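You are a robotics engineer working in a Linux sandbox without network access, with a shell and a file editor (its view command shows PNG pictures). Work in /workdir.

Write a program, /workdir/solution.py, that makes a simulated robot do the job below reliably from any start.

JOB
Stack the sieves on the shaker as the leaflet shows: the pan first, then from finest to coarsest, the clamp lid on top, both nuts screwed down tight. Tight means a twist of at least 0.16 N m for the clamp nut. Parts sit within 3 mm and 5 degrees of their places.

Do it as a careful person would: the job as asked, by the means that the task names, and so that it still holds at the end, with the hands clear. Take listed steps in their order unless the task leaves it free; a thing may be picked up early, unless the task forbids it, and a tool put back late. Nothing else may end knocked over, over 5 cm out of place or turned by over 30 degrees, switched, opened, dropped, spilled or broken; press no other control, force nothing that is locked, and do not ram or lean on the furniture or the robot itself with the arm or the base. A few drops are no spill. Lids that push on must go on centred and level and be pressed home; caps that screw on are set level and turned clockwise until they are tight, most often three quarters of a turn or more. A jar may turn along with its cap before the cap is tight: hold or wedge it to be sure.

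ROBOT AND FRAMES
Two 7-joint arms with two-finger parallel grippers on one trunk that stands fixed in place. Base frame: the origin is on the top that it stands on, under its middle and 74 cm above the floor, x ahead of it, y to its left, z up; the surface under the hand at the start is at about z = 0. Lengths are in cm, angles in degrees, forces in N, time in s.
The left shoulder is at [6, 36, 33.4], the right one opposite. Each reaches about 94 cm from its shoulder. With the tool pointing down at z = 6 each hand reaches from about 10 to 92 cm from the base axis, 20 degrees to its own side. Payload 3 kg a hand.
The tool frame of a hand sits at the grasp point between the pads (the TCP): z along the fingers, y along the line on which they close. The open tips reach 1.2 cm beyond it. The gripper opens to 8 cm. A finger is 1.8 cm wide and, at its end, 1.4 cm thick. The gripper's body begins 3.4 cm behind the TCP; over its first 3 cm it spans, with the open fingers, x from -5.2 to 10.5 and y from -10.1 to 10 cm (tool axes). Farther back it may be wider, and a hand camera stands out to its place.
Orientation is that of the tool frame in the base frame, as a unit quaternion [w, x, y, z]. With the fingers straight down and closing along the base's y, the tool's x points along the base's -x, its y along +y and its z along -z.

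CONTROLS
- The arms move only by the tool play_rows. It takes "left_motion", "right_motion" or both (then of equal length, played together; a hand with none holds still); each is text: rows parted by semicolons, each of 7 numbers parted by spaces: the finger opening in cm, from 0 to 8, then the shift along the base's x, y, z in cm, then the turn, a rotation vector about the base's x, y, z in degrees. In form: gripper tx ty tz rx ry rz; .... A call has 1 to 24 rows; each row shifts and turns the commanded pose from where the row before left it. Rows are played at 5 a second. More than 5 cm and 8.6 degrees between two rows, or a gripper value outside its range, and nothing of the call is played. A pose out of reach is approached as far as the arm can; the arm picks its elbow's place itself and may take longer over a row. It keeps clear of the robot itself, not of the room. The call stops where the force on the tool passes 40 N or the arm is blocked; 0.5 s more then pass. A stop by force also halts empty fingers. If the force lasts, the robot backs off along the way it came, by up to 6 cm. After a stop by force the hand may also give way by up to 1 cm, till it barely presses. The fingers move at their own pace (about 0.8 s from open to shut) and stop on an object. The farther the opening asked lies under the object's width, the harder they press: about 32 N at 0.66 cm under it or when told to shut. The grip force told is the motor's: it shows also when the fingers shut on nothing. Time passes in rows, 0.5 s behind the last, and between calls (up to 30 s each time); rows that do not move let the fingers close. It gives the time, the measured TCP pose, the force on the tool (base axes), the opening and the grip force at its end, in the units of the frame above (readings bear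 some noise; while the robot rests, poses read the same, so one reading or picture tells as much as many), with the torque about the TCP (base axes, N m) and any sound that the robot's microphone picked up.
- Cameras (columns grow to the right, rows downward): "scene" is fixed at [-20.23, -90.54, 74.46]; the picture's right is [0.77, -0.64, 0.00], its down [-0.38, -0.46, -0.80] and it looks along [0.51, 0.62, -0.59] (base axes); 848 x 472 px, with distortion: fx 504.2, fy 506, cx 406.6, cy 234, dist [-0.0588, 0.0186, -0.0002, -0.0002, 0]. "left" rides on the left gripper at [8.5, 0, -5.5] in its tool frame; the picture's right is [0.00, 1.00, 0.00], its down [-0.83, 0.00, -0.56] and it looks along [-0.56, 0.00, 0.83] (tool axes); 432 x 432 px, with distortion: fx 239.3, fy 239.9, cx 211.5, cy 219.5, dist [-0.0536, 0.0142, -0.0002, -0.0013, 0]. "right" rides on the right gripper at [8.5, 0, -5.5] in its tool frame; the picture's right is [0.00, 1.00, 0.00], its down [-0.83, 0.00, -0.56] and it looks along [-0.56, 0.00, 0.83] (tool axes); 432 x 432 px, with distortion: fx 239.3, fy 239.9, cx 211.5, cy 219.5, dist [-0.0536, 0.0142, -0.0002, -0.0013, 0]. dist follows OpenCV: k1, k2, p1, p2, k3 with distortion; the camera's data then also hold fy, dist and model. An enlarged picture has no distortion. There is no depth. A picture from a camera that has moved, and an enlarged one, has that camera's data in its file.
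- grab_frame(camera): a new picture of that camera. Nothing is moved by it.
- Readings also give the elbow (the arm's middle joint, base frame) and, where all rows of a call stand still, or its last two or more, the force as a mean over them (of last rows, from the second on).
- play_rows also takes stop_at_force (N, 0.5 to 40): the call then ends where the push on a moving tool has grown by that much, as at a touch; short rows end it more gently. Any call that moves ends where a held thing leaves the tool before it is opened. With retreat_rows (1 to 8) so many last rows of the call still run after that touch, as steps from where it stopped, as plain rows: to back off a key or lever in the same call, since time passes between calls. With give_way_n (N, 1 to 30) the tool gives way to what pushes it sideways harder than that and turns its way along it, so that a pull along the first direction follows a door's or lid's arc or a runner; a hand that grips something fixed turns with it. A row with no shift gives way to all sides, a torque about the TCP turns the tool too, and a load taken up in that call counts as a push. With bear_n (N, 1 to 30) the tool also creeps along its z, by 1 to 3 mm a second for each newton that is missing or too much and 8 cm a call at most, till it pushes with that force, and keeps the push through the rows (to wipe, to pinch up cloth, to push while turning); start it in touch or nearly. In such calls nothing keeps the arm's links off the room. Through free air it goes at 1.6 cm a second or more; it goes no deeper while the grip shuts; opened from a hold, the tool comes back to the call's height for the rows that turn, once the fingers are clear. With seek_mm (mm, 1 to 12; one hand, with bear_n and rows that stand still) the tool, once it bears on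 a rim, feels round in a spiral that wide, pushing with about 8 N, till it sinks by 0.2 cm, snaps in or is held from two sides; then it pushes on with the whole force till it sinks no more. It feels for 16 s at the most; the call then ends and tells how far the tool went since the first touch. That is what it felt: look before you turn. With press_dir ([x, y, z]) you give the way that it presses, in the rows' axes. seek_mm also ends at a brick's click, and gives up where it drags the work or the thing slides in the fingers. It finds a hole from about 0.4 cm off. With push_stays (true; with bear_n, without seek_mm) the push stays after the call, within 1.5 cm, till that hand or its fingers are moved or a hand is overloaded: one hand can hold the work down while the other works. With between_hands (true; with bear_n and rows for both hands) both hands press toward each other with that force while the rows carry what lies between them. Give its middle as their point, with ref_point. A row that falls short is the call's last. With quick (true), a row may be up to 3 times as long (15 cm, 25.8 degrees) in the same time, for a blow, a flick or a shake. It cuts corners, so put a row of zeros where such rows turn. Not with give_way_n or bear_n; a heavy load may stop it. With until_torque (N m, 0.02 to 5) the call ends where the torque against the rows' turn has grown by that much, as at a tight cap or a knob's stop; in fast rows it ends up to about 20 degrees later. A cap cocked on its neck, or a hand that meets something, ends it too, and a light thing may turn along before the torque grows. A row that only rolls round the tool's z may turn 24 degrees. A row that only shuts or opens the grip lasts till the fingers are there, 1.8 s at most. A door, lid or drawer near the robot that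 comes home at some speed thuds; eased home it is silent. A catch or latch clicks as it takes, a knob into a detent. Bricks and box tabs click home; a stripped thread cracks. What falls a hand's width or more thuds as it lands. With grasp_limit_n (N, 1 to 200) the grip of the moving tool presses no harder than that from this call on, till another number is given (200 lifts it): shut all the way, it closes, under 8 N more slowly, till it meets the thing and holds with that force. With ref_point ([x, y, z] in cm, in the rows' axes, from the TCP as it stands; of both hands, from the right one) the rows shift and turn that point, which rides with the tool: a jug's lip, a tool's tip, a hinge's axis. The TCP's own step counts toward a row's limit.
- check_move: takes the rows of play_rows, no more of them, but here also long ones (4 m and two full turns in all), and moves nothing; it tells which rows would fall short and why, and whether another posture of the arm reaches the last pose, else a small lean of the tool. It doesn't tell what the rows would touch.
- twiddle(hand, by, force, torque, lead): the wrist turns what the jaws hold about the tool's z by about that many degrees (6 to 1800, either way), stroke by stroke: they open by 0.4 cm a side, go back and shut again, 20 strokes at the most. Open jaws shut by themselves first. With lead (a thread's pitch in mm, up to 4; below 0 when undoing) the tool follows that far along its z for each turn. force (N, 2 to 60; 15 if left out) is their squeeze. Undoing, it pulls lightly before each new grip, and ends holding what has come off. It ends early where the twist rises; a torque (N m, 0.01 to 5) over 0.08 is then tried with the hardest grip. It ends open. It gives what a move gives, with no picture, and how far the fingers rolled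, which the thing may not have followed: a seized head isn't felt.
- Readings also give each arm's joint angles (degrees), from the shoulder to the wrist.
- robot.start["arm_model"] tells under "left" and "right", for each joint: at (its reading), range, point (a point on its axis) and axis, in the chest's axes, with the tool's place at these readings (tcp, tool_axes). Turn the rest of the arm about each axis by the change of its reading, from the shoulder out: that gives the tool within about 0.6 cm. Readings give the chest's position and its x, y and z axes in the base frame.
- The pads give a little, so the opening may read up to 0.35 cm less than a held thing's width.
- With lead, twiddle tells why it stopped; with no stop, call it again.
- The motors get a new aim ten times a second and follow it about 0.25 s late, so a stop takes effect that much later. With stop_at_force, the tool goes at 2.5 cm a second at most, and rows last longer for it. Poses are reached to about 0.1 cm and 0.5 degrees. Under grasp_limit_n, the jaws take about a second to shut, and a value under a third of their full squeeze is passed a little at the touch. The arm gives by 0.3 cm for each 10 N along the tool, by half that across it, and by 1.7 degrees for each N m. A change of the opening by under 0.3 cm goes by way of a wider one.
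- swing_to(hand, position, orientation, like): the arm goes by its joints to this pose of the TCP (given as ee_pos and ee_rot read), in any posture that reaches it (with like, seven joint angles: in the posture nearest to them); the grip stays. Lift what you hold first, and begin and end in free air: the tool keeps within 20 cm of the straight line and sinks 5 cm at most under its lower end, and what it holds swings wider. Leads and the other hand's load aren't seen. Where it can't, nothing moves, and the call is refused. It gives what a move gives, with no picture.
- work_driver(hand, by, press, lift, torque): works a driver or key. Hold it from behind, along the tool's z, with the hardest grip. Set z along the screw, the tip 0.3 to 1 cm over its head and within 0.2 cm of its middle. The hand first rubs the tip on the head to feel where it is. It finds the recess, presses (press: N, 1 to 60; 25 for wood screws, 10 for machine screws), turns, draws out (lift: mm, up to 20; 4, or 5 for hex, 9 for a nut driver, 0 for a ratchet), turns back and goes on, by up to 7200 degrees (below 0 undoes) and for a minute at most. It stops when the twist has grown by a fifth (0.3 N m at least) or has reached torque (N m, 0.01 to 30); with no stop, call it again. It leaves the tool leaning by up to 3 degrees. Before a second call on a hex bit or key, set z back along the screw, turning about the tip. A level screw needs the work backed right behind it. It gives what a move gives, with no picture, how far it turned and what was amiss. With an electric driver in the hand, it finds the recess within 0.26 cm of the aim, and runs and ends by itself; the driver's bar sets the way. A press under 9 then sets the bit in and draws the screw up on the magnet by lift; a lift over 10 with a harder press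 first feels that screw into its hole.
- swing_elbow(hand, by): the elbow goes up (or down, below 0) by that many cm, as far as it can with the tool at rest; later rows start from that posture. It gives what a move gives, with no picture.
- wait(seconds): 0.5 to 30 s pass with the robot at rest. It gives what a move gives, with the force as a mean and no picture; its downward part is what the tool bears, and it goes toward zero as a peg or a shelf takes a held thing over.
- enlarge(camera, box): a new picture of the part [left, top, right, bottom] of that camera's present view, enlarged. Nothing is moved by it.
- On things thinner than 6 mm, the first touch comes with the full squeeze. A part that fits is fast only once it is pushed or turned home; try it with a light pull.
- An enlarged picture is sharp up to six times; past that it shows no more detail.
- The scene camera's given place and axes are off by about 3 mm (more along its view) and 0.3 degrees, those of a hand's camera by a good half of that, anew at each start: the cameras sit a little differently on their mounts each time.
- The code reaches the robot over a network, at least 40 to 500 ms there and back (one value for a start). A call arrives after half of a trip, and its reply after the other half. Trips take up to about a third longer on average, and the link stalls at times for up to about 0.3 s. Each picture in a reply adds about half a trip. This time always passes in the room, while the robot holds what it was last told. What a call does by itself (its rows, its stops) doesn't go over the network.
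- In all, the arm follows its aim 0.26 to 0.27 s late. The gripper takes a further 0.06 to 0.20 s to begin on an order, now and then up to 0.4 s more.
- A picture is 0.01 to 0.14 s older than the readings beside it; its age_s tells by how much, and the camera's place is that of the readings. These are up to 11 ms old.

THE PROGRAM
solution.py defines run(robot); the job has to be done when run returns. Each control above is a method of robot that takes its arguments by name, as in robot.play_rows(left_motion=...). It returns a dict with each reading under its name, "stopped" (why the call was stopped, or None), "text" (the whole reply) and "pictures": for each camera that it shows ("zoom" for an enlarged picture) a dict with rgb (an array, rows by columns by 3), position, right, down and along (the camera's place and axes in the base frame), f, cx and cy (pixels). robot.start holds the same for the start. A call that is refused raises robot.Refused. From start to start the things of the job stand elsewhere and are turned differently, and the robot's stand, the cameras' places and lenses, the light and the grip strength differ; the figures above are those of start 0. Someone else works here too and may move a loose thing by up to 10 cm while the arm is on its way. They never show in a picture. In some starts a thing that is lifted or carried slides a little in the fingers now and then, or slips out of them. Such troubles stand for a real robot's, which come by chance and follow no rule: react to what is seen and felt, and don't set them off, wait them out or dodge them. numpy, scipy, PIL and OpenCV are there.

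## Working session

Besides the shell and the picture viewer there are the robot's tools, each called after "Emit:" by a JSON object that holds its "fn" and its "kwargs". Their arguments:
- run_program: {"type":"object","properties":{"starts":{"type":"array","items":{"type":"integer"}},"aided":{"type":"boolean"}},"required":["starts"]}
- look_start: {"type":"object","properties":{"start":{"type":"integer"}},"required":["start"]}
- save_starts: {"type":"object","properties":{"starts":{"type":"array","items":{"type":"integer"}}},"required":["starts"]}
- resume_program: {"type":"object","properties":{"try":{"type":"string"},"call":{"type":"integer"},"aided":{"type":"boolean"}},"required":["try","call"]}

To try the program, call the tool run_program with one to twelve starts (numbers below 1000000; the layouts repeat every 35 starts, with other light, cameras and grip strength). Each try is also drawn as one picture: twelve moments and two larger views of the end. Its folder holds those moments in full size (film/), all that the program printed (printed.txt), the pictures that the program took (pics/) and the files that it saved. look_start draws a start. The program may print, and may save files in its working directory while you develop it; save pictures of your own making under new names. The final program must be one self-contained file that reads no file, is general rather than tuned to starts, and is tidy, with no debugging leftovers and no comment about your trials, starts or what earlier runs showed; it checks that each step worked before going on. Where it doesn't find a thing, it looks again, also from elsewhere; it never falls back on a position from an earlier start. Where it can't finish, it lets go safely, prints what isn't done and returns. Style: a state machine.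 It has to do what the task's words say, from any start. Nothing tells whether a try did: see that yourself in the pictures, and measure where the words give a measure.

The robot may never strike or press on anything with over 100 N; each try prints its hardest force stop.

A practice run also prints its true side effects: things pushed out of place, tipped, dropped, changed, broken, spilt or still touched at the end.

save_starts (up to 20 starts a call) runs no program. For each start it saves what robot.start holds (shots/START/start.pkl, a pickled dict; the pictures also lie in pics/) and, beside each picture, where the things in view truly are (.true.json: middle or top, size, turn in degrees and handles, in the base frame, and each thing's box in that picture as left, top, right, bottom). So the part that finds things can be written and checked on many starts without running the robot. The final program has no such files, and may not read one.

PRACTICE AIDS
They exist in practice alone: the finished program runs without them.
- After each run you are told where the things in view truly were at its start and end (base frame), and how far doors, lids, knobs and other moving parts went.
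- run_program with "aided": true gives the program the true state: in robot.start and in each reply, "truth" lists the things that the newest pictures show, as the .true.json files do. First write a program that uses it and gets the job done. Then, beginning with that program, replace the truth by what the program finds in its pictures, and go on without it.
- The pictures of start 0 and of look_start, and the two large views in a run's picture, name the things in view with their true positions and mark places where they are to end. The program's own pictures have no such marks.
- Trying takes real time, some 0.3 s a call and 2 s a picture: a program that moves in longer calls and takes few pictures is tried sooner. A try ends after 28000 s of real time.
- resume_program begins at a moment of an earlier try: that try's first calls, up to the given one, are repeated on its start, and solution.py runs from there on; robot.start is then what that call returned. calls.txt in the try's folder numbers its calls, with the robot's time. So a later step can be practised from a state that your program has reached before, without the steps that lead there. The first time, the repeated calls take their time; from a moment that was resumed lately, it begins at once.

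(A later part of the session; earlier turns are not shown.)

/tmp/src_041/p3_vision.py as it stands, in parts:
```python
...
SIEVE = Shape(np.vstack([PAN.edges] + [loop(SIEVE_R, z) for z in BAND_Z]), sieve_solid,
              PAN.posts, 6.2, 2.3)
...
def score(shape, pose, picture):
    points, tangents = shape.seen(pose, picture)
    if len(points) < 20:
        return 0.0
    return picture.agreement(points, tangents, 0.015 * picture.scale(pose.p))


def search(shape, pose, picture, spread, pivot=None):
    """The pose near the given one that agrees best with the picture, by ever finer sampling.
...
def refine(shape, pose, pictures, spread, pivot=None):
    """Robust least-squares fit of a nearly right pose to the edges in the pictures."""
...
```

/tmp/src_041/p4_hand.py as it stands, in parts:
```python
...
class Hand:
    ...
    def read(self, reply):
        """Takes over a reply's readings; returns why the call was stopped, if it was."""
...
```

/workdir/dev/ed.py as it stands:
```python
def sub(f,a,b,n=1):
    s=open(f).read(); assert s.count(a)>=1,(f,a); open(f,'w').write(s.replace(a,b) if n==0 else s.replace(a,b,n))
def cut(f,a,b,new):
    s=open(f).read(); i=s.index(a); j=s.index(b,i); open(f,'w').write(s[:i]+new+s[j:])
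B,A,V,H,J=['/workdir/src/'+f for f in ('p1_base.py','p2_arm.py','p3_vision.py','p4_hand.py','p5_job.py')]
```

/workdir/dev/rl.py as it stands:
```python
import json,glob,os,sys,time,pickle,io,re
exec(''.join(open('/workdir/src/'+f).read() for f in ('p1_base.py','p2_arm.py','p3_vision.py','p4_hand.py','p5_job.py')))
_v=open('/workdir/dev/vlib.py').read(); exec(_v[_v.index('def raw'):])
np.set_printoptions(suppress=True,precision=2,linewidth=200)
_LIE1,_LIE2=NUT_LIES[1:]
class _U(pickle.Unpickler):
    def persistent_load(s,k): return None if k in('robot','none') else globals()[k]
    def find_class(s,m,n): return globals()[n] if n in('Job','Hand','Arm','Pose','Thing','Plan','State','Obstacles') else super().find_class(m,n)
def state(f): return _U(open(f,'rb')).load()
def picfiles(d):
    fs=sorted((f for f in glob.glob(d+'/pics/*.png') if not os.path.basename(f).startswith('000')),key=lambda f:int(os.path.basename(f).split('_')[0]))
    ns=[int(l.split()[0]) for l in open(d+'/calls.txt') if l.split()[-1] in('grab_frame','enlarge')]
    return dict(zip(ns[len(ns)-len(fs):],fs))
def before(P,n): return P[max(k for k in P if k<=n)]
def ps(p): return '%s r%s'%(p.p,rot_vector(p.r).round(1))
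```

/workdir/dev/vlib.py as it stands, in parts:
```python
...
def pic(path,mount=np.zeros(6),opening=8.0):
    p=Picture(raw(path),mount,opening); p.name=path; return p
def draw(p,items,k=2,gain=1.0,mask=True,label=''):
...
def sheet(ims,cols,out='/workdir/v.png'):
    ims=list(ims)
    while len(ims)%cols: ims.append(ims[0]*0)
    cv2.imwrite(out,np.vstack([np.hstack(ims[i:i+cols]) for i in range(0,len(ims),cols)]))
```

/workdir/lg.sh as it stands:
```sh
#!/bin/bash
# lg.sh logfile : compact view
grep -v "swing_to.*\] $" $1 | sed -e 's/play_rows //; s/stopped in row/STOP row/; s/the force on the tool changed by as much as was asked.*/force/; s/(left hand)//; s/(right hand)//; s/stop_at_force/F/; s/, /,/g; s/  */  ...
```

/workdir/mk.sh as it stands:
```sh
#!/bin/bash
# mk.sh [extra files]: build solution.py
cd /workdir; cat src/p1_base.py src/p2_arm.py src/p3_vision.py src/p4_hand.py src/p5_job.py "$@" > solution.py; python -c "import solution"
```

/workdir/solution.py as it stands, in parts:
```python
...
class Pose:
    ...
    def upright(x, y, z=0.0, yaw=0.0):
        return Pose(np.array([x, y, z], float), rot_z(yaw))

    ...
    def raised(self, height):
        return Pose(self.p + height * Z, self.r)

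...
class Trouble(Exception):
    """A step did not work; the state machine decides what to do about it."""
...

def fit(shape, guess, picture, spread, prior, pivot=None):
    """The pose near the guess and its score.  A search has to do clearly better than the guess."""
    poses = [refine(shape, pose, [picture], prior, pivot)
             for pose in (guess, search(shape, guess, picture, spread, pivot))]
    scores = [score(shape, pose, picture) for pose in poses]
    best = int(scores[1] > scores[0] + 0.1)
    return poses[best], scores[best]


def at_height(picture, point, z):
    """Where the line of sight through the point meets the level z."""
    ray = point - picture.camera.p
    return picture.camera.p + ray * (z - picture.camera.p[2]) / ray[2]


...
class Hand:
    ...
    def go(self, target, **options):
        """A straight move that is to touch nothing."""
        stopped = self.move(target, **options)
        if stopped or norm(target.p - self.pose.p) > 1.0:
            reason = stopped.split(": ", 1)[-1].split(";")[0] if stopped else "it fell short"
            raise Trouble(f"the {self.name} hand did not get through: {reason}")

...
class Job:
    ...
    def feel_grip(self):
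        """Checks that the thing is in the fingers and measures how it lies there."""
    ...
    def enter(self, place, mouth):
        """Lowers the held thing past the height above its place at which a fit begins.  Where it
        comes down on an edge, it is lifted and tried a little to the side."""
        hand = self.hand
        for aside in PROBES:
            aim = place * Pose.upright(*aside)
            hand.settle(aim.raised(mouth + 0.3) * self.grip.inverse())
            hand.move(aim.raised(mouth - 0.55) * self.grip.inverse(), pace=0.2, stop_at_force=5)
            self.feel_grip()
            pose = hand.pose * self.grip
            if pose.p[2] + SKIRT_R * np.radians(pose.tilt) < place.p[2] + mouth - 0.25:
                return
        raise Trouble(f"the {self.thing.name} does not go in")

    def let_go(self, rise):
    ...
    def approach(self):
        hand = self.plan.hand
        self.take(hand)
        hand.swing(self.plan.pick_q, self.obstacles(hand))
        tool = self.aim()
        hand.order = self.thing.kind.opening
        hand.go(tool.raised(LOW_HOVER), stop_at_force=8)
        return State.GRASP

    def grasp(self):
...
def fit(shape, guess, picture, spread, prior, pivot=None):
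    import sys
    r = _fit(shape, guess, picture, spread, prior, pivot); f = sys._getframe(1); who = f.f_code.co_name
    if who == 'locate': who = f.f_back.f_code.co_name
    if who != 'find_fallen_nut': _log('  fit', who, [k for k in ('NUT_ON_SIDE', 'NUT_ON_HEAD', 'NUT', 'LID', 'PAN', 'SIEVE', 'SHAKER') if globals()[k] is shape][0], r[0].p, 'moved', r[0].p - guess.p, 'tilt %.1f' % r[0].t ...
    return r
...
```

Emit:
{"fn": "run_program", "kwargs": {"starts": [25,26,29,30,31,32,33,34,3,13,18,19]}}

```text
start 25: the program ran to its end; ended at 1107 s after 613 calls; force stops 0; side effects: none; picture: runs/041_start25/film.png
truly, at the start (base frame, cm): sieve pan middle [14.7, -20.4, 1.9], turned 5.0 degrees; finest sieve middle [18.5, 49.8, 1.9], turned -61.0 degrees; fine sieve middle [35.7, -19.2, 1.9], turned -95.0 degrees; coarse sieve middle [23.0, 28.2, 1.9], turned 152.0 degrees; coarsest sieve middle [28.2, -34.6, 1.9], turned 173.0 degrees; clamp lid middle [41.3, 45.0, 2.1], turned 104.0 degrees; clamp nut middle [50.6, -24.0, 1.0], turned -144.0 degrees; clamp nut middle [7.1, -4.7, 1.0], turned -177.0 degrees; leaflet middle [60.0, 2.3, 13.3], turned -92.0 degrees
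truly, at the end (base frame, cm): sieve pan middle [30.0, 4.9, 7.2], turned -77.0 degrees; finest sieve middle [29.9, 5.0, 10.2], turned -69.0 degrees; fine sieve middle [30.0, 5.0, 13.2], turned 61.0 degrees; coarse sieve middle [30.0, 5.0, 16.2], turned 68.0 degrees; coarsest sieve middle [30.0, 5.0, 19.2], turned 133.0 degrees; clamp lid middle [30.0, 4.9, 22.4], turned 90.0 degrees; clamp nut middle [29.9, 13.6, 23.4], turned -116.0 degrees; clamp nut middle [30.0, -4.0, 23.4], turned -100.0 degrees
The stack is built and clamped.

start 26: the program ran to its end; ended at 951 s after 492 calls; force stops 0; side effects: none; picture: runs/041_start26/film.png
truly, at the start (base frame, cm): sieve pan middle [19.6, -7.4, 1.9], turned -9.0 degrees; finest sieve middle [28.2, 41.6, 1.9], turned -81.0 degrees; fine sieve middle [48.4, -15.0, 1.9], turned -102.0 degrees; coarse sieve middle [19.9, 24.4, 1.9], turned -90.0 degrees; coarsest sieve middle [25.6, -28.2, 1.9], turned -179.0 degrees; clamp lid middle [47.7, 25.7, 2.1], turned 103.0 degrees; clamp nut middle [29.0, -43.8, 1.0], turned 113.0 degrees; clamp nut middle [38.3, -34.2, 1.0], turned -125.0 degrees; leaflet middle [67.2, 6.1, 13.3], turned -90.0 degrees
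truly, at the end (base frame, cm): sieve pan middle [35.0, 5.0, 7.2], turned -106.0 degrees; finest sieve middle [35.0, 5.1, 10.2], turned 128.0 degrees; fine sieve middle [35.0, 5.0, 13.2], turned -127.0 degrees; coarse sieve middle [35.0, 5.0, 16.2], turned 157.0 degrees; coarsest sieve middle [35.1, 4.9, 19.2], turned 113.0 degrees; clamp lid middle [35.1, 4.9, 22.4], turned 90.0 degrees; clamp nut middle [35.0, 13.6, 23.4], turned -99.0 degrees; clamp nut middle [35.0, -3.6, 23.4], turned 80.0 degrees
The stack is built and clamped.

start 29: the program ran to its end; ended at 1319 s after 666 calls; force stops 0; side effects: none; picture: runs/041_start29/film.png
truly, at the start (base frame, cm): sieve pan middle [20.1, 7.7, 1.9], turned -102.0 degrees; finest sieve middle [15.4, 53.3, 1.9], turned -104.0 degrees; fine sieve middle [42.4, -15.8, 1.9], turned 141.0 degrees; coarse sieve middle [22.8, 35.3, 1.9], turned -49.0 degrees; coarsest sieve middle [19.6, -11.6, 1.9], turned -22.0 degrees; clamp lid middle [43.0, 40.7, 2.1], turned -82.0 degrees; clamp nut middle [49.0, -3.1, 1.0], turned -51.0 degrees; clamp nut middle [32.4, -29.3, 1.0], turned 88.0 degrees; leaflet middle [66.4, 13.5, 13.3], turned -88.0 degrees
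truly, at the end (base frame, cm): sieve pan middle [35.0, 15.0, 7.2], turned 158.0 degrees; finest sieve middle [35.0, 15.0, 10.2], turned 126.0 degrees; fine sieve middle [35.0, 15.0, 13.2], turned 12.0 degrees; coarse sieve middle [35.0, 15.0, 16.2], turned -86.0 degrees; coarsest sieve middle [35.0, 15.0, 19.2], turned 19.0 degrees; clamp lid middle [35.0, 15.1, 22.4], turned -90.0 degrees; clamp nut middle [35.2, 23.8, 23.4], turned -12.0 degrees; clamp nut middle [34.9, 6.0, 23.4], turned -120.0 degrees
GRASP: the left hand did not get through: the held thing left the tool
GRASP: the sieve with wires 5.7 mm apart is not where it was
CARRY: the nut does not lie in the fingers as it should
The stack is built and clamped.

start 30: the program ran to its end; ended at 1294 s after 617 calls; force stops 2, the hardest at 40 N; side effects: none; picture: runs/041_start30/film.png
truly, at the start (base frame, cm): sieve pan middle [17.6, -9.8, 1.9], turned -106.0 degrees; finest sieve middle [24.8, 48.7, 1.9], turned 3.0 degrees; fine sieve middle [45.9, -19.3, 1.9], turned -138.0 degrees; coarse sieve middle [20.0, 17.4, 1.9], turned -131.0 degrees; coarsest sieve middle [23.7, -30.8, 1.9], turned 50.0 degrees; clamp lid middle [44.9, 31.8, 2.1], turned 88.0 degrees; clamp nut middle [48.7, 0.0, 1.0], turned 57.0 degrees; clamp nut middle [44.9, -36.8, 1.0], turned -7.0 degrees; leaflet middle [66.9, 5.0, 13.3], turned -90.0 degrees
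truly, at the end (base frame, cm): sieve pan middle [34.9, 5.0, 7.2], turned 3.0 degrees; finest sieve middle [35.0, 5.0, 10.2], turned 179.0 degrees; fine sieve middle [35.0, 5.0, 13.2], turned 123.0 degrees; coarse sieve middle [35.0, 4.9, 16.2], turned -20.0 degrees; coarsest sieve middle [35.0, 4.9, 19.2], turned -11.0 degrees; clamp lid middle [35.1, 4.9, 22.4], turned -90.0 degrees; clamp nut middle [34.9, 13.7, 23.4], turned -137.0 degrees; clamp nut middle [34.8, -3.7, 23.4], turned 152.0 degrees
SEAT: the left hand did not get through: the force on the tool passed its limit at 40 N (the readings are from after the stop)
GRASP: the sieve with wires 1.6 mm apart is not where it was
The stack is built and clamped.

start 31: the program ran to its end; ended at 1025 s after 528 calls; force stops 0; side effects: none; picture: runs/041_start31/film.png
truly, at the start (base frame, cm): sieve pan middle [36.2, -12.9, 1.9], turned 103.0 degrees; fine sieve middle [15.3, 7.4, 1.9], turned -84.0 degrees; coarse sieve middle [22.1, 32.2, 1.9], turned 104.0 degrees; coarsest sieve middle [31.0, -32.2, 1.9], turned -32.0 degrees; clamp lid middle [60.0, 48.6, 2.1], turned -84.0 degrees; clamp nut middle [34.6, -0.2, 1.0], turned 173.0 degrees; clamp nut middle [59.3, -17.9, 1.0], turned 4.0 degrees; leaflet middle [56.0, 10.7, 13.3], turned -85.0 degrees
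truly, at the end (base frame, cm): sieve pan middle [35.0, 15.0, 7.2], turned -26.0 degrees; finest sieve middle [35.0, 15.0, 10.2], turned -51.0 degrees; fine sieve middle [35.0, 15.0, 13.2], turned -135.0 degrees; coarse sieve middle [35.0, 15.0, 16.2], turned -107.0 degrees; coarsest sieve middle [35.0, 15.0, 19.2], turned -51.0 degrees; clamp lid middle [35.1, 15.0, 22.4], turned -90.0 degrees; clamp nut middle [35.1, 23.7, 23.4], turned -47.0 degrees; clamp nut middle [35.2, 6.2, 23.4], turned 9.0 degrees
The stack is built and clamped.

start 32: the program ran to its end; ended at 1168 s after 510 calls; force stops 0; side effects: none; picture: runs/041_start32/film.png
truly, at the start (base frame, cm): sieve pan middle [17.6, 8.4, 1.9], turned 4.0 degrees; finest sieve middle [30.2, 57.8, 1.9], turned -58.0 degrees; fine sieve middle [32.1, -5.4, 1.9], turned -86.0 degrees; coarse sieve middle [23.7, 35.8, 1.9], turned 30.0 degrees; coarsest sieve middle [18.7, -18.9, 1.9], turned -9.0 degrees; clamp lid middle [50.4, 53.0, 2.1], turned -139.0 degrees; clamp nut middle [54.3, -13.7, 1.0], turned -122.0 degrees; clamp nut middle [44.6, -30.5, 1.0], turned 18.0 degrees; leaflet middle [62.9, 12.8, 13.3], turned -87.0 degrees
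truly, at the end (base frame, cm): sieve pan middle [35.0, 15.0, 7.2], turned -141.0 degrees; finest sieve middle [35.0, 14.9, 10.2], turned -97.0 degrees; fine sieve middle [35.1, 15.0, 13.2], turned -37.0 degrees; coarse sieve middle [35.1, 15.0, 16.2], turned 24.0 degrees; coarsest sieve middle [35.1, 14.9, 19.2], turned -90.0 degrees; clamp lid middle [35.0, 15.0, 22.4], turned 90.0 degrees; clamp nut middle [34.9, 23.6, 23.4], turned -118.0 degrees; clamp nut middle [35.1, 6.1, 23.4], turned -48.0 degrees
The stack is built and clamped.

start 33: the program ran to its end; ended at 1036 s after 506 calls; force stops 0; side effects: none; picture: runs/041_start33/film.png
truly, at the start (base frame, cm): sieve pan middle [16.7, 9.3, 1.9], turned -4.0 degrees; finest sieve middle [27.8, 58.0, 1.9], turned -141.0 degrees; fine sieve middle [43.9, -5.6, 1.9], turned -157.0 degrees; coarse sieve middle [31.5, 35.5, 1.9], turned 9.0 degrees; coarsest sieve middle [26.2, -27.2, 1.9], turned -30.0 degrees; clamp lid middle [46.4, 41.2, 2.1], turned 84.0 degrees; clamp nut middle [47.1, -21.1, 1.0], turned -112.0 degrees; clamp nut middle [43.8, -27.9, 1.0], turned 166.0 degrees; leaflet middle [67.4, 18.3, 13.3], turned -90.0 degrees
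truly, at the end (base frame, cm): sieve pan middle [35.0, 15.0, 7.2], turned -133.0 degrees; finest sieve middle [35.0, 15.0, 10.2], turned 164.0 degrees; fine sieve middle [35.1, 15.0, 13.2], turned -31.0 degrees; coarse sieve middle [35.0, 15.0, 16.2], turned 24.0 degrees; coarsest sieve middle [35.0, 15.0, 19.2], turned 126.0 degrees; clamp lid middle [35.1, 14.9, 22.4], turned 90.0 degrees; clamp nut middle [35.0, 23.6, 23.4], turned -84.0 degrees; clamp nut middle [35.1, 6.4, 23.4], turned 60.0 degrees
GRASP: the lid is not where it was
The stack is built and clamped.

start 34: the program ran to its end; ended at 1177 s after 621 calls; force stops 0; side effects: none; picture: runs/041_start34/film.png
truly, at the start (base frame, cm): sieve pan middle [23.8, -16.5, 1.9], turned -116.0 degrees; finest sieve middle [33.3, 48.2, 1.9], turned 35.0 degrees; fine sieve middle [41.1, -22.1, 1.9], turned 165.0 degrees; coarse sieve middle [20.6, 21.6, 1.9], turned -140.0 degrees; coarsest sieve middle [29.2, -41.0, 1.9], turned -165.0 degrees; clamp lid middle [52.4, 39.2, 2.1], turned -80.0 degrees; clamp nut middle [39.5, -32.8, 1.0], turned 78.0 degrees; clamp nut middle [41.6, -51.4, 1.0], turned -86.0 degrees
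truly, at the end (base frame, cm): sieve pan middle [35.0, 4.9, 7.2], turned -63.0 degrees; finest sieve middle [35.0, 5.1, 10.2], turned -85.0 degrees; fine sieve middle [35.0, 5.1, 13.2], turned -67.0 degrees; coarse sieve middle [35.0, 5.0, 16.2], turned 112.0 degrees; coarsest sieve middle [35.0, 4.9, 19.2], turned -118.0 degrees; clamp lid middle [35.1, 4.9, 22.4], turned 90.0 degrees; clamp nut middle [34.8, 13.9, 23.4], turned 152.0 degrees; clamp nut middle [35.1, -3.7, 23.4], turned 47.0 degrees
GRASP: the left hand did not get through: the held thing left the tool
GRASP: the left hand did not get through: the held thing left the tool
The stack is built and clamped.

start 3: the program ran to its end; ended at 1077 s after 561 calls; force stops 0; side effects: none; picture: runs/041_start3/film.png
truly, at the start (base frame, cm): sieve pan middle [18.8, -3.1, 1.9], turned -27.0 degrees; finest sieve middle [17.3, 52.0, 1.9], turned -67.0 degrees; fine sieve middle [38.1, -24.6, 1.9], turned -44.0 degrees; coarse sieve middle [22.3, 29.8, 1.9], turned -177.0 degrees; coarsest sieve middle [48.8, 6.9, 1.9], turned 166.0 degrees; clamp lid middle [42.6, 41.8, 2.1], turned -73.0 degrees; clamp nut middle [44.0, -9.7, 1.0], turned -82.0 degrees; clamp nut middle [33.9, -10.0, 1.0], turned -27.0 degrees; leaflet middle [66.7, 15.0, 13.3], turned -90.0 degrees
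truly, at the end (base frame, cm): sieve pan middle [35.1, 14.9, 7.2], turned -6.0 degrees; finest sieve middle [35.0, 15.0, 10.2], turned -77.0 degrees; fine sieve middle [35.0, 15.0, 13.2], turned -78.0 degrees; coarse sieve middle [35.0, 14.9, 16.2], turned -28.0 degrees; coarsest sieve middle [35.0, 14.9, 19.2], turned 27.0 degrees; clamp lid middle [35.0, 14.9, 22.4], turned -90.0 degrees; clamp nut middle [35.2, 23.9, 23.4], turned 24.0 degrees; clamp nut middle [34.8, 6.1, 23.4], turned -156.0 degrees
GRASP: the lid is not where it was
The stack is built and clamped.

start 13: the program ran to its end; ended at 965 s after 454 calls; force stops 0; side effects: none; picture: runs/041_start13/film.png
truly, at the start (base frame, cm): sieve pan middle [19.9, -6.1, 1.9], turned -113.0 degrees; finest sieve middle [19.9, 53.2, 1.9], turned 82.0 degrees; fine sieve middle [55.5, -20.4, 1.9], turned 159.0 degrees; coarse sieve middle [27.7, 36.6, 1.9], turned -60.0 degrees; coarsest sieve middle [14.3, -22.0, 1.9], turned 92.0 degrees; clamp lid middle [56.8, 48.7, 2.1], turned -30.0 degrees; clamp nut middle [41.5, -17.5, 1.0], turned -110.0 degrees; clamp nut middle [45.2, -0.7, 1.0], turned 114.0 degrees; leaflet middle [62.5, 12.7, 13.3], turned -99.0 degrees
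truly, at the end (base frame, cm): sieve pan middle [35.0, 14.9, 7.2], turned -110.0 degrees; finest sieve middle [35.0, 15.0, 10.2], turned -24.0 degrees; fine sieve middle [35.0, 15.1, 13.2], turned -147.0 degrees; coarse sieve middle [35.0, 15.0, 16.2], turned -60.0 degrees; coarsest sieve middle [35.0, 14.9, 19.2], turned 51.0 degrees; clamp lid middle [34.9, 14.9, 22.4], turned -90.0 degrees; clamp nut middle [34.9, 23.6, 23.4], turned -120.0 degrees; clamp nut middle [34.8, 6.1, 23.4], turned -154.0 degrees
The stack is built and clamped.

start 18: the program ran to its end; ended at 1131 s after 509 calls; force stops 0; side effects: none; picture: runs/041_start18/film.png
truly, at the start (base frame, cm): sieve pan middle [23.5, -4.2, 1.9], turned 131.0 degrees; fine sieve middle [43.5, 6.5, 1.9], turned -177.0 degrees; coarse sieve middle [15.6, 20.4, 1.9], turned -89.0 degrees; coarsest sieve middle [31.2, -27.0, 1.9], turned -76.0 degrees; clamp lid middle [41.2, 40.2, 2.1], turned -80.0 degrees; clamp nut middle [44.6, -4.0, 1.0], turned 73.0 degrees; clamp nut middle [53.1, -11.3, 1.0], turned -83.0 degrees; leaflet middle [61.1, 19.4, 13.3], turned -89.0 degrees
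truly, at the end (base frame, cm): sieve pan middle [30.1, 20.0, 7.2], turned 131.0 degrees; finest sieve middle [30.0, 20.1, 10.2], turned 15.0 degrees; fine sieve middle [30.0, 20.1, 13.2], turned -109.0 degrees; coarse sieve middle [30.0, 20.0, 16.2], turned -5.0 degrees; coarsest sieve middle [30.1, 20.0, 19.2], turned -59.0 degrees; clamp lid middle [30.0, 20.0, 22.4], turned 90.0 degrees; clamp nut middle [29.8, 11.2, 23.4], turned -170.0 degrees; clamp nut middle [30.2, 28.8, 23.4], turned -8.0 degrees
The stack is built and clamped.

start 19: the program ran to its end; ended at 1147 s after 536 calls; force stops 0; side effects: none; picture: runs/041_start19/film.png
truly, at the start (base frame, cm): sieve pan middle [16.3, 1.1, 1.9], turned -1.0 degrees; finest sieve middle [20.7, 58.0, 1.9], turned -48.0 degrees; fine sieve middle [48.2, -3.2, 1.9], turned -161.0 degrees; coarse sieve middle [20.3, 23.2, 1.9], turned 90.0 degrees; coarsest sieve middle [36.5, -20.4, 1.9], turned 0.0 degrees; clamp lid middle [41.3, 55.9, 2.1], turned 99.0 degrees; clamp nut middle [55.4, -28.6, 1.0], turned 56.0 degrees; clamp nut middle [36.7, -7.8, 1.0], turned -31.0 degrees; leaflet middle [66.9, 15.0, 13.3], turned -90.0 degrees
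truly, at the end (base frame, cm): sieve pan middle [35.0, 15.0, 7.2], turned 34.0 degrees; finest sieve middle [35.0, 15.0, 10.2], turned -168.0 degrees; fine sieve middle [35.0, 15.1, 13.2], turned -46.0 degrees; coarse sieve middle [35.1, 15.1, 16.2], turned 175.0 degrees; coarsest sieve middle [35.1, 15.1, 19.2], turned 71.0 degrees; clamp lid middle [35.1, 15.0, 22.4], turned 90.0 degrees; clamp nut middle [34.9, 23.9, 23.4], turned 132.0 degrees; clamp nut middle [35.2, 6.2, 23.4], turned -1.0 degrees
GRASP: the left hand did not get through: the held thing left the tool
The stack is built and clamped.
```

```bash
cd /workdir; n=$(grep -n "40 N" runs/041_start30/log.txt | head -1 | cut -d: -f1); sed -n "$((n-28)),$((n+22))p" runs/041_start30/log.txt > /tmp/l.txt; ./lg.sh /tmp/l.txt 250
```

```text
 fit feel_grip SIEVE [24.76 48.71 0.22] moved [-0.02 -0.01 0.24] tilt 1.9 yaw 60 q 0.78
 grip [-1.01 5.1 2.49] [-0.75 -2.17 -0.14] w 0.32 score 0
 #169 241s l p[29.11,46.23,11.86] F[-0.1,0.0,-0.9] T[-0.02,-0.07,0.0] w0.32 q[-33,-13,4,170,17,44,16]   err [-0.08 0.05 -0.02] [ 0.14 0. -0.22]
 fit feel_grip SIEVE [24.61 48.66 9.1 ] moved [-0.02 -0.13 -0.08] tilt 0.6 yaw 60 q 0.95
 grip [-0.92 5.05 2.61] [-0.44 -0.26 -0.03] w 0.32 score 0
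 pick [24.7 48.73 0. ] r[ 0. 0. 60.]
CARRY begins after call 171
 fit feel_grip SIEVE [34.82 5.15 27.07] moved [-0. 0.01 0.01] tilt 0.2 yaw -100 q 0.73
 grip [-0.91 5.04 2.6 ] [-0.42 -0.12 -0.03] w 0.35 score 0
SEAT begins after call 176
 #177 251s l p[29.94,5.7,29.68] F[1.1,1.0,-1.6] T[0.01,0.05,0.01] w0.35 q[57,-16,1,140,-15,74,-36]   err [-0.04 0.03 0.03] [ 0.04 -0.17 -0.3 ]
 #178 259s l {'F': 8} p[30.05,5.63,13.29] F[0.3,-0.2,-0.7] T[0.03,0.07,-0.01] w0.35 q[55,3,2,147,-20,49,-28]   err [ 0.07 -0.04 -0.05] [ 0.05 -0.08 0.05]
 fit feel_grip SIEVE [34.92 4.96 10.52] moved [-0. 0.01 0. ] tilt 0.3 yaw -100 q 0.71
 grip [-0.9 5.04 2.61] [-0.37 0.09 -0.01] w 0.35 score 0
 #181 262s l p[29.95,5.73,12.17] F[0.0,-0.6,-2.1] T[-0.01,0.07,0.02] w0.35 q[55,4,2,147,-20,46,-28]   err [-0.06 0.04 0.02] [-0.3 0.28 0.07]
 #182 263s l p[30.0,5.67,12.09] F[0.3,0.2,-0.7] T[0.08,0.08,0.0] w0.35 q[55,5,2,147,-21,46,-27]   err [ 0.01 -0.03 -0.07] [ 0.14 -0.21 0.13]
 #183 264s l {'F': 5} p[29.97,5.72,11.29] F[-0.3,0.1,-2.1] T[0.02,0.05,-0.02] w0.35 q[55,6,2,147,-21,45,-26]   err [-0.04 0.03 -0.01] [ 0.02 -0.09 0.16]
 fit feel_grip SIEVE [34.87 4.87 8.61] moved [ 0.02 -0.17 0.07] tilt 2.3 yaw -100 q 0.59
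 grip [-1.03 5.09 2.48] [-0.49 -2.2 -0.03] w 0.35 score 0
 #186 268s l p[29.92,5.83,11.33] F[1.3,0.2,-1.2] T[0.02,0.19,0.02] w0.35 q[55,6,2,147,-22,46,-26] ['STOP row 1 : the force on the tool passed its limit at 40 N (the readings are from after the stop); the commanded pose is now the measured one']  err 
 !! seat Trouble('the left hand did not get through: the force on the tool passed its limit at 40 N (the readings are from after the stop)')
RECOVER begins after call 186
 #188 278s l {'F': 15} p[29.92,5.84,30.83] F[0.0,0.7,-1.5] T[0.01,0.07,0.02] w0.33 q[55,-16,4,138,-14,76,-36]   err [ 0.05 -0.02 -0.04] [0.09 0.07 0.02]
CARRY begins after call 188
 fit feel_grip SIEVE [27.74 35.92 8.88] moved [-0.13 -0.08 -0.12] tilt 2.2 yaw 20 q 0.92
 grip [-0.94 5.07 2.66] [ 0.06 1.99 -0.05] w 0.33 score 0
SET_DOWN begins after call 193
 #194 288s l {'F': 6} p[30.13,31.28,4.86] F[0.0,0.1,-1.6] T[-0.1,0.0,0.01] w0.33 q[7,4,2,168,23,29,7]   err [ 0.17 -0.05 0.03] [-0.16 -0.1 0.38]
 #195 292s l {'F': 4} p[29.93,31.32,2.85] F[-0.1,0.8,-0.1] T[-0.02,-0.07,-0.01] w0.33 q[7,9,3,167,26,25,4] ["STOP row 12 : force  err [-0.03 -0.01 0.32] [ 0.31 0.08 -0.08]
 #196 294s l p[29.93,31.31,2.85] F[0.1,-0.6,-0.1] T[-0.03,0.0,-0.02] w3.05 q[7,9,3,167,26,25,4] 
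 #197 296s l {'F': 6} p[29.82,31.42,5.87] F[0.0,-0.1,0.3] T[0.02,0.0,-0.01] w3.05 q[7,1,2,169,21,31,9]   err [-0.11 0.11 0.02] [-0.11 -0.02 0.02]
 #198 297s l p[29.81,31.27,11.85] F[0.4,0.2,-0.2] T[-0.02,0.01,-0.02] w3.05 q[5,-14,1,171,14,44,14]   err [-0.01 -0.15 -0.02] [ 0.13 -0.09 -0.02]
CHOOSE begins after call 198
```

```bash
cd /workdir && n=$(grep -n "does not lie" runs/041_start29/log.txt | head -1 | cut -d: -f1); sed -n "$((n-24)),$((n+6))p" runs/041_start29/log.txt > /tmp/l.txt; ./lg.sh /tmp/l.txt 200; grep -c refused runs/041_*/log.txt
```

```text
 fit aim NUT [ 32.42 -29.43 -0.07] moved [-0.03 0.04 -0.07] tilt 0.0 yaw 88 q 0.57
 #570 1003s l {'F': 8} p[32.36,-29.41,5.12] F[0.4,-0.2,-0.1] T[0.0,0.03,0.01] w5.49 q[47,53,25,87,-28,47,-189]   err [-0.12 0.08 -0.26] [-0.15 0.01 0.01]
 pick [ 32.42 -29.47 0. ] r[ 0. 0. 88.2]
GRASP begins after call 570
 fit aim NUT [ 32.36 -29.49 0.05] moved [-0.05 -0.02 0.05] tilt 0.1 yaw 88 q 0.59
 #574 1008s l {'F': 5} p[32.51,-29.58,2.09] F[0.3,0.5,0.4] T[-0.02,0.01,0.0] w5.49 q[49,56,24,84,-29,46,-188]   err [ 0.07 -0.1 0.21] [ 0.26 -0.4 0.09]
 #575 1009s l p[32.43,-29.55,1.86] F[0.0,-0.5,-1.0] T[-0.04,-0.02,0.0] w5.49 q[48,57,24,84,-29,45,-188]   err [-0.01 -0.07 -0.02] [-0.22 -0.06 0.1 ]
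 #576 1010s l p[32.42,-29.52,1.82] F[-0.1,0.0,-0.9] T[-0.05,0.02,-0.05] w3.76 q[48,57,24,84,-29,46,-188] 
 fit feel_grip NUT [ 32.38 -29.52 0.08] moved [ 0.01 -0.08 0.06] tilt 1.0 yaw 88 q 0.51
 grip [-0.03 -0.03 1.84] [0.26 0.1 0.1 ] w 3.76 score 0
 #579 1015s l p[32.51,-29.52,10.95] F[1.2,0.4,-0.4] T[0.01,-0.02,-0.02] w3.74 q[46,47,27,87,-25,52,-190]   err [ 0.07 -0.04 0.09] [ 0.12 0.16 -0.08]
 fit feel_grip NUT [ 32.56 -29.41 9.15] moved [ 0.08 0.02 -0.03] tilt 0.8 yaw 88 q 0.59
 grip [-0.03 -0.03 1.84] [0.26 0.1 0.1 ] w 3.74 score 0
 pick [ 32.37 -29.44 0. ] r[ 0. 0. 88.]
CARRY begins after call 581
 fit feel_grip NUT [34.63 6.91 27.26] moved [-0.26 0.68 0.28] tilt 5.0 yaw -80 q 0.36
 !! carry Trouble('the nut does not lie in the fingers as it should')
RECOVER begins after call 586
 #588 1028s l {'F': 15} p[35.03,6.13,30.89] F[-1.1,-0.3,-1.0] T[-0.02,0.0,-0.02] w3.56 q[41,-21,5,145,2,57,-36]   err [ 0.06 -0.06 -0.01] [-0.09 0.07 0. ]
CARRY begins after call 588

runs/041_start13/log.txt:0
runs/041_start18/log.txt:0
runs/041_start19/log.txt:0
runs/041_start25/log.txt:17
runs/041_start26/log.txt:0
runs/041_start29/log.txt:0
runs/041_start3/log.txt:0
runs/041_start30/log.txt:0
runs/041_start31/log.txt:0
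runs/041_start32/log.txt:0
runs/041_start33/log.txt:0
runs/041_start34/log.txt:0
```

```bash
cd /workdir && cat > dev/seats.py <<'EOF'
import sys,glob,re
for f in sorted(glob.glob(sys.argv[1]+'/log.txt')):
    t=open(f).read(); out=[]
    for m in re.finditer(r'^SEAT begins after call (\d+)\n(.*?)(?=^[A-Z_]+ begins)',t,re.S|re.M):
        b=m.group(2); lid='LID' in b
        n=len(re.findall(r"stop_at_force': 5\}",b))-(2 if lid else 1)
        tl=[float(x) for x in re.findall(r'tilt ([\d.]+)',b)]
        out.append('%s%s:%d/%.1f%s'%('L' if lid else '',m.group(1),n,max(tl or [0]),'!' if '!!' in b else ''))
    print(f.split('/')[1],' '.join(out))
EOF
python dev/seats.py 'runs/041_*';  python dev/seats.py 'runs/029_*'; grep -n "passed its limit" runs/041_start30/log.txt | cut -c1-200
```

```text
041_start13 128:0/0.3 168:0/0.4 205:0/0.4 250:0/0.3 290:0/0.4 L324:0/0.4
041_start18 130:1/0.2 186:0/1.0 235:1/0.3 283:0/0.8 324:0/0.7 L368:0/0.5
041_start19 131:0/0.7 168:1/0.9 275:0/2.0 316:0/0.1 358:0/0.5 L402:0/0.7
041_start25 139:0/0.5 185:0/0.6 231:1/0.3 283:0/0.3 332:0/0.3 L372:0/0.4
041_start26 143:0/0.3 179:0/0.4 218:1/0.5 265:0/0.3 307:0/0.4 L348:0/0.5
041_start29 140:0/0.1 189:0/0.2 234:0/0.3 386:0/0.4 423:0/0.5 L474:0/0.5
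041_start3 128:0/0.4 169:0/0.3 210:4/0.5 273:0/0.3 320:0/0.5 L399:0/0.5
041_start30 135:1/0.4 176:0/2.3! 283:0/2.3 326:0/0.2 366:0/0.2 411:0/0.3 L450:0/0.3
041_start31 131:0/0.3 166:0/0.9 211:0/0.4 258:0/0.6 302:1/0.6 L351:0/0.7
041_start32 137:1/0.3 185:0/0.3 220:0/0.4 264:0/0.1 307:0/0.5 L346:1/0.6
041_start33 134:0/0.4 173:0/0.4 209:0/0.4 247:0/0.5 285:0/0.5 L356:0/0.7
041_start34 283:0/0.4 319:0/0.5 364:0/0.5 407:0/0.5 446:0/0.5 L483:0/0.4
029_start14 204:1/0.5 247:0/0.5 289:0/0.2 331:2/0.8 396:0/0.2 L436:0/0.4
029_start15 193:0/0.6 234:0/0.5 271:0/0.3 316:0/0.4 354:0/0.3 L402:0/0.3
029_start16 138:0/0.3 188:0/0.5 236:0/0.7 278:0/0.4 327:0/0.3 L411:0/0.4
029_start17 133:0/0.5 174:3/1.9 392:0/0.4 431:0/0.3 472:0/0.5 L520:0/0.3
029_start20 129:0/0.6 171:0/0.4 216:0/0.5 259:0/0.1 301:0/0.2 L343:0/0.5
029_start21 126:0/0.4 166:0/0.3 207:0/0.5 247:0/0.8 282:0/0.1 L315:0/0.5
029_start22 202:0/0.2 242:0/0.3 289:0/0.4 324:0/0.3 368:3/0.5 L426:1/0.4
029_start24 134:4/0.6 199:0/0.1 244:0/0.5 286:0/0.4 327:0/0.4 L366:0/0.7
029_start25 149:0/0.7 233:1/0.2 279:0/0.1 325:0/0.6 367:0/0.3 L489:0/0.4
029_start26 139:2/4.8!
029_start27 136:0/0.5 177:0/0.4 216:0/0.3 252:0/0.4 300:0/0.5 L339:0/0.1
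029_start28 139:0/0.2 181:0/0.1 216:0/0.2 258:0/0.5 356:0/0.6 L405:0/0.3
164:   #186 268s play_rows l  p[29.92, 5.83, 11.33] F[1.3, 0.2, -1.2] T[0.02, 0.19, 0.02] w0.35 q[55, 6, 2, 147, -22, 46, -26] ['stopped in row 1 (left hand): the force on the tool passed its limit at
166:  !! seat Trouble('the left hand did not get through: the force on the tool passed its limit at 40 N (the readings are from after the stop)')
```

```bash
cd /workdir && seg(){ awk -v a="$2" '$0~"^SEAT begins after call "a"$"{p=1;print;next} p&&/^[A-Z_]+ begins/{exit} p' runs/$1/log.txt > /tmp/l.txt; ./lg.sh /tmp/l.txt 230 | sed -e 's/ q\[[^]]*\]//' | cut -c1-170; }; seg 041_start3 210; seg 041_start30 283; grep "calibration" runs/041_start3/log.txt runs/041_start30/log.txt
```

```text
SEAT begins after call 210
 #211 257s r p[39.93,16.01,29.73] F[-0.3,-0.1,-1.0] T[0.01,-0.05,0.02] w0.47   err [-0.1 0.05 -0.07] [-0.08 0.18 -0.02]
 #212 263s r {'F': 8} p[40.1,15.92,16.62] F[0.3,0.2,-1.2] T[0.0,-0.06,0.0] w0.47   err [ 0.07 -0.04 0.15] [ 0.29 -0.27 -0.02]
 fit feel_grip SIEVE [35.17 15.01 13.71] moved [0.01 0.01 0. ] tilt 0.5 yaw 100 q 0.60
 grip [0.09 5.06 2.92] [0.51 0.21 0.05] w 0.47 score 0
 #215 266s r p[39.97,15.98,15.22] F[0.6,0.2,-1.7] T[0.03,-0.05,-0.03] w0.47   err [-0.02 -0. -0.04] [-0.11 -0.14 0. ]
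 #216 267s r {'F': 5} p[39.98,16.07,14.97] F[0.4,-0.5,-0.4] T[0.01,-0.05,0.02] w0.47 ["STOP row 4 : force  err [-0.01 0.09 0.56] [0.11 0.13 0.16]
 fit feel_grip SIEVE [35.02 15.19 12.08] moved [ 0.01 -0. -0.02] tilt 0.2 yaw 100 q 0.62
 grip [0.1 5.05 2.94] [0.64 0.36 0.05] w 0.47 score 0
 #219 270s r p[39.95,15.87,15.31] F[-0.1,0.5,-0.7] T[0.03,-0.07,-0.01] w0.47   err [-0.06 -0.06 0.06] [-0.24 0.22 -0.35]
 #220 270s r p[39.95,15.89,15.26] F[0.1,-0.1,-1.3] T[0.03,-0.06,0.0] w0.47   err [-0.03 -0.02 -0.01] [-0.2 -0.12 0.27]
 #221 271s r p[39.95,15.89,15.26] F[0.2,0.1,-1.5] T[0.03,-0.07,-0.02] w0.47   err [-0.03 -0.03 0.01] [-0.18 -0.02 0.08]
 #222 272s r p[40.04,15.94,15.22] F[-0.6,0.3,-1.3] T[-0.03,-0.08,0.0] w0.47   err [ 0.06 0.02 -0.03] [ 0.57 -0.2 0.07]
 #223 273s r p[40.05,15.94,15.17] F[1.0,-0.5,-1.9] T[0.04,-0.02,0.01] w0.47   err [ 0.03 0. -0.07] [ 0.08 0.18 -0.41]
 #224 274s r p[40.04,15.94,15.25] F[1.0,-1.3,-2.0] T[-0.02,-0.07,0.0] w0.47   err [0.02 0. 0.03] [-0.21 -0.38 0.27]
 #225 274s r p[39.9,15.96,15.23] F[0.5,0.2,-1.7] T[0.02,-0.07,0.0] w0.47   err [-0.12 0.02 -0.02] [0.04 0.46 0.08]
 #226 275s r p[40.04,15.95,15.31] F[0.1,0.3,-0.6] T[0.01,-0.07,-0.02] w0.47   err [0.08 0.01 0.07] [0. 0.19 0.08]
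 #227 277s r {'F': 5} p[39.97,15.96,14.93] F[-0.2,0.3,-1.4] T[0.0,-0.04,-0.01] w0.47 ["STOP row 5 : force  err [-0.04 0.03 0.53] [ 0.1 0.08 -0.03]
 fit feel_grip SIEVE [35. 15.12 12.06] moved [-0.01 0.02 -0. ] tilt 0.2 yaw 100 q 0.64
 grip [0.08 5.05 2.94] [0.65 0.16 0.05] w 0.47 score 0
 #230 279s r p[39.99,16.1,15.19] F[-0.9,-0.1,-0.8] T[0.02,-0.04,0.01] w0.47   err [-0.02 0.08 -0.08] [ 0.02 -0.2 -0.09]
 #231 280s r p[39.97,15.97,15.28] F[-0.4,0.1,-1.3] T[0.03,-0.04,-0.01] w0.47   err [-0.03 -0.08 0.04] [ 0.01 -0.12 -0.05]
 #232 281s r p[40.03,16.02,15.22] F[-0.3,-0.2,-0.9] T[0.02,-0.07,-0.02] w0.47   err [ 0.04 0.02 -0.05] [-0.18 0.19 -0.05]
 #233 282s r {'F': 5} p[40.06,16.05,14.97] F[0.3,0.0,-1.6] T[0.01,-0.07,0.0] w0.47 ["STOP row 4 : force  err [0.05 0.03 0.55] [-0.01 0.13 -0.01]
 fit feel_grip SIEVE [35.11 15.14 12.1 ] moved [ 0.01 0. -0.01] tilt 0.1 yaw 100 q 0.65
 grip [0.08 5.05 2.95] [0.75 0.11 0.05] w 0.47 score 0
 #236 284s r p[39.81,15.91,15.35] F[0.0,-0.2,-1.1] T[0.07,-0.06,0.01] w0.47   err [-0.09 -0.07 0.11] [0.06 0.04 0.01]
 #237 285s r p[39.92,15.97,15.22] F[0.9,-0.5,-1.5] T[-0.01,-0.05,0.01] w0.47   err [ 0.05 0.02 -0.06] [0.04 0.03 0.01]
 #238 287s r {'F': 5} p[39.89,15.9,14.87] F[-0.6,1.2,-0.5] T[0.03,0.03,-0.03] w0.47 ["STOP row 5 : force  err [-0.01 -0.08 0.48] [ 0.05 0.2 -0.06]
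 fit feel_grip SIEVE [34.9 14.99 12.06] moved [-0.01 0.01 0.01] tilt 0.3 yaw 100 q 0.60
 grip [0.06 5.06 2.95] [0.61 0.03 0.06] w 0.47 score 0
 #241 289s r p[40.01,15.87,15.15] F[-0.9,0.2,-1.0] T[-0.03,-0.05,0.02] w0.47   err [ 0.02 -0.01 -0.07] [ 0.02 -0.24 -0.01]
 #242 290s r {'F': 5} p[39.98,15.93,14.4] F[0.2,0.3,-1.9] T[0.02,-0.06,0.0] w0.47   err [-0.01 0.05 0.03] [ 0.02 -0.24 -0.01]
 fit feel_grip SIEVE [35.02 15.06 11.57] moved [ 0. -0.01 0.02] tilt 0.3 yaw 100 q 0.73
 grip [0.08 5.05 2.93] [ 0.55 -0.05 0.05] w 0.47 score 0
 #245 293s r {'F': 4} p[39.99,15.96,14.26] F[-0.8,-0.5,2.6] T[-0.22,-0.03,0.02] w0.47 ["STOP row 3 : force  err [-0.02 0.02 0.25] [-0. 0.12 -0.06]


SEAT begins after call 283
 #284 446s l p[30.08,5.85,29.71] F[1.2,-0.8,-1.2] T[0.0,0.02,0.0] w0.37   err [0.11 0.01 0.03] [-0.02 0.18 -0.24]
 #285 454s l {'F': 8} p[29.97,5.92,13.29] F[0.2,-0.3,-1.8] T[0.03,0.08,-0.01] w0.37   err [-0. 0.08 -0.08] [-0.22 0.09 0.24]
 fit feel_grip SIEVE [34.86 5.19 10.39] moved [-0.03 0.2 -0.07] tilt 2.3 yaw -100 q 0.71
 grip [-0.93 5.09 2.63] [-0.7 0.7 -0.64] w 0.37 score 0
 #288 458s l p[29.98,5.77,12.22] F[0.7,0.3,-1.9] T[0.04,0.06,0.02] w0.37   err [-0.03 -0.05 -0.06] [-0.22 -0.1 0.06]
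 #289 458s l p[29.97,5.77,12.27] F[0.9,0.8,-1.2] T[-0.03,0.07,-0.01] w0.37   err [-0.03 -0.03 0.01] [-0.13 -0.06 0.04]
 #290 460s l p[30.03,5.8,12.22] F[0.0,-0.6,-0.8] T[0.03,0.11,0.03] w0.37   err [ 0.04 0. -0.06] [0.24 0.4 0.04]
 #291 461s l p[29.97,5.81,12.29] F[0.0,-0.3,-1.1] T[0.0,0.08,0.01] w0.37   err [-0.05 -0. 0.03] [-0.04 -0.36 0.1 ]
 #292 462s l {'F': 5} p[30.01,5.85,11.5] F[-0.8,-0.1,-1.3] T[0.01,0.06,0.03] w0.37   err [0. 0.03 0.07] [ 0.02 -0.21 0.12]
 fit feel_grip SIEVE [34.93 5.09 8.69] moved [-0.01 0.01 0.03] tilt 0.6 yaw -100 q 0.58
 grip [-0.91 5.07 2.61] [-0.53 0.82 -0.58] w 0.37 score 0
 #295 465s l p[30.04,5.85,11.39] F[0.7,-0.5,-0.3] T[0.01,0.09,0.0] w0.37   err [0.07 0.09 0.03] [-0.08 0.08 -0.36]
 #296 466s l p[29.98,5.73,11.33] F[0.3,0.0,-0.9] T[0.03,0.07,-0.01] w0.37   err [-0.02 -0.07 -0.04] [ 0.14 0.17 -0.11]
 #297 468s l {'F': 4} p[29.99,5.71,11.23] F[1.0,0.2,-0.1] T[-0.01,0.01,0.05] w0.37 ["STOP row 3 : force  err [ 0.02 -0.05 0.22] [0. 0.06 0.13]

runs/041_start3/log.txt:  calibration 5 [-0.15  0.04 -0.19 -0.09 -0.1  -0.15] [35.06 15.05  0.  ] r[-0.  -0.1 -0.1] 0.023
runs/041_start3/log.txt:  calibration 5 [ 0.08  0.16 -0.11  0.02  0.03 -0.01] [35.02 14.94  0.05] r[-0. -0. -0.] 0.022
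runs/041_start30/log.txt:  calibration 5 [-0.1   0.05 -0.38 -0.17  0.19  0.1 ] [35.04  4.98  0.08] r[-0.   0.   0.1] 0.026
runs/041_start30/log.txt:  calibration 5 [-0.14 -0.16 -0.2  -0.01 -0.01  0.08] [34.88  4.97  0.02] r[-0.  0. -0.] 0.023
```

```bash
cd /workdir && cat > /tmp/t.py <<'EOF'
exec(open('dev/rl.py').read())
job,_,_=state('runs/041_start30/st_0176_seat.pkl')
P=picfiles('runs/041_start30'); h=job.hand; ims=[]
print([k for k in P if 160<k<195])
for n in (180,185):
    p=pic(before(P,n),h.mount,0.35); g=p.tool*job.grip; S=SIEVE
    a=refine(S,g,[p],(0.3,0.1,0.5,1,5,1),p.tool); b=refine(S,search(S,g,p,(0.5,0.1,0.8,0,6,0),p.tool),[p],(0.3,0.1,0.5,1,5,1),p.tool)
    for x in (g,a,b): print(n,x.p,'%.1f %.2f'%(x.tilt,score(S,x,p)))
    ims+=[draw(p,[(S,x)],k=1.2,gain=1.4) for x in ((g,b) if n==185 else ())]
sheet(ims,2)
EOF
python /tmp/t.py
```

```text
[163, 168, 171, 176, 180, 185, 193]
180 [34.92  4.94 10.52] 0.1 0.70
180 [34.92  4.96 10.52] 0.3 0.71
180 [34.9   4.79 10.4 ] 2.7 0.63
185 [34.85  5.02  8.54] 0.2 0.61
185 [34.87  4.87  8.61] 2.3 0.61
185 [34.89  4.86  8.6 ] 2.4 0.60
```

View /workdir/v.png

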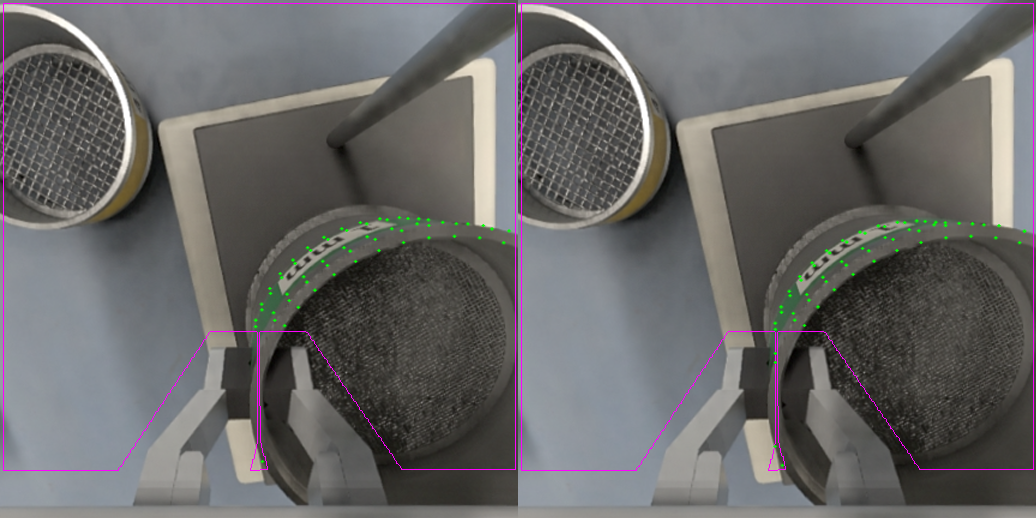

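```bash
cd /workdir && cat > /tmp/e.py <<'EOF'
exec(open('dev/ed.py').read())
cut(V,'def fit(shape','def at_height','''def fit(shape, guess, picture, spread, prior, pivot=None):
    """The pose near the guess and its score.  To replace the guess, a pose has to score better,
    and clearly so if it comes from a search."""
    poses = [guess] + [refine(shape, pose, [picture], prior, pivot)
                       for pose in (guess, search(shape, guess, picture, spread, pivot))]
    scores = np.array([score(shape, pose, picture) for pose in poses])
    best = np.argmax(scores - [0, 0.02, 0.12])
    return poses[best], scores[best]


''')
sub(J,'''            aim = place * Pose.upright(*aside)
''','''            aim = place * Pose.upright(*aside)
            self.feel_grip()
''')
sub(J,'''                return
        raise Trouble(f"the {self.thing.name} does not go in")''','''                return
            hand.go(hand.pose.raised(0.8), pace=0.4)
        raise Trouble(f"the {self.thing.name} does not go in")''')
sub(J,'''stop_at_force=8)
        self.feel_grip()
        for mouth in mouths:''','''stop_at_force=8)
        for mouth in mouths:''')
EOF
python /tmp/e.py; ./mk.sh; awk 'length>100{print FILENAME":"FNR": "length}' src/*.py | wc -l;  awk 'length>100{print FILENAME":"FNR": "$0}' src/*.py; python -m pyflakes solution.py 2>&1 | head
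```

```text
14
src/p3_vision.py:230:         pivot = pivot.nudged(steps[picture.agreement(moved, tangents @ pivot.r @ axes, sigma).argmax()])
src/p5_job.py:37:     return replace(NUTS, shape=shape, period=period, leans=(45, -30), righting=turned.raised(-lowest),
src/p5_job.py:160:         found.cylinder(shaker.p, RING_R[1], RING_Z + STACK_STEP * min(SIEVES.count, len(self.placed)))
src/p5_job.py:201:         return self.shaker is not None and norm((point - self.shaker.p)[:2]) < 14 and point[2] > DECK_Z
src/p5_job.py:326:         pose, quality = fit(thing.shape, picture.tool * self.grip, picture, (0.5, 0.1, 0.8, 0, 6, 0),
src/p5_job.py:345:         pose, quality = fit(self.thing.shape, place, picture, (0.25, 0.25, 0, 0, 0, 0), (0.2, 0.2, 0.1, 1, 1, 1))
src/p5_job.py:361:                     cost += np.inf if room < 0.5 else (arm.strain(q) + 0.4 * max(0, 4 - room)) / len(heights)
src/p5_job.py:371:             hand, [pose * grip.inverse() for pose in places], HOVER if spot else OVER_RODS - target.p[2],
src/p5_job.py:385:                 yield cost + 0.3 * (hand is not self.hand) + abs(lean) / 30, hand, grip, picks[index], q
src/p5_job.py:409:                        for hand in self.hands.values() for z in (1, 10, 20)], 0) - self.thing.shape.size
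src/p5_job.py:466:             raise Trouble("not found: " + ", ".join(kind.name for kind in KINDS if self.missing(kind)))
src/p5_job.py:483:                 tips = [hand.zoom(tip, 2.5) for tip in pose([[0, y, ROD_Z - 1] for y in (ROD_Y, -ROD_Y)])
src/p5_job.py:555:         hand.swing(self.plan.place_q, self.obstacles(hand, without=self.thing), self.thing.balls(self.grip))
src/p5_job.py:573:         mouths = [SKIRT_H] if self.thing.kind is SIEVES else [ROD_Z - LID_DISC_Z - place.p[2], SKIRT_H]
python3.13: No module named pyflakes
```

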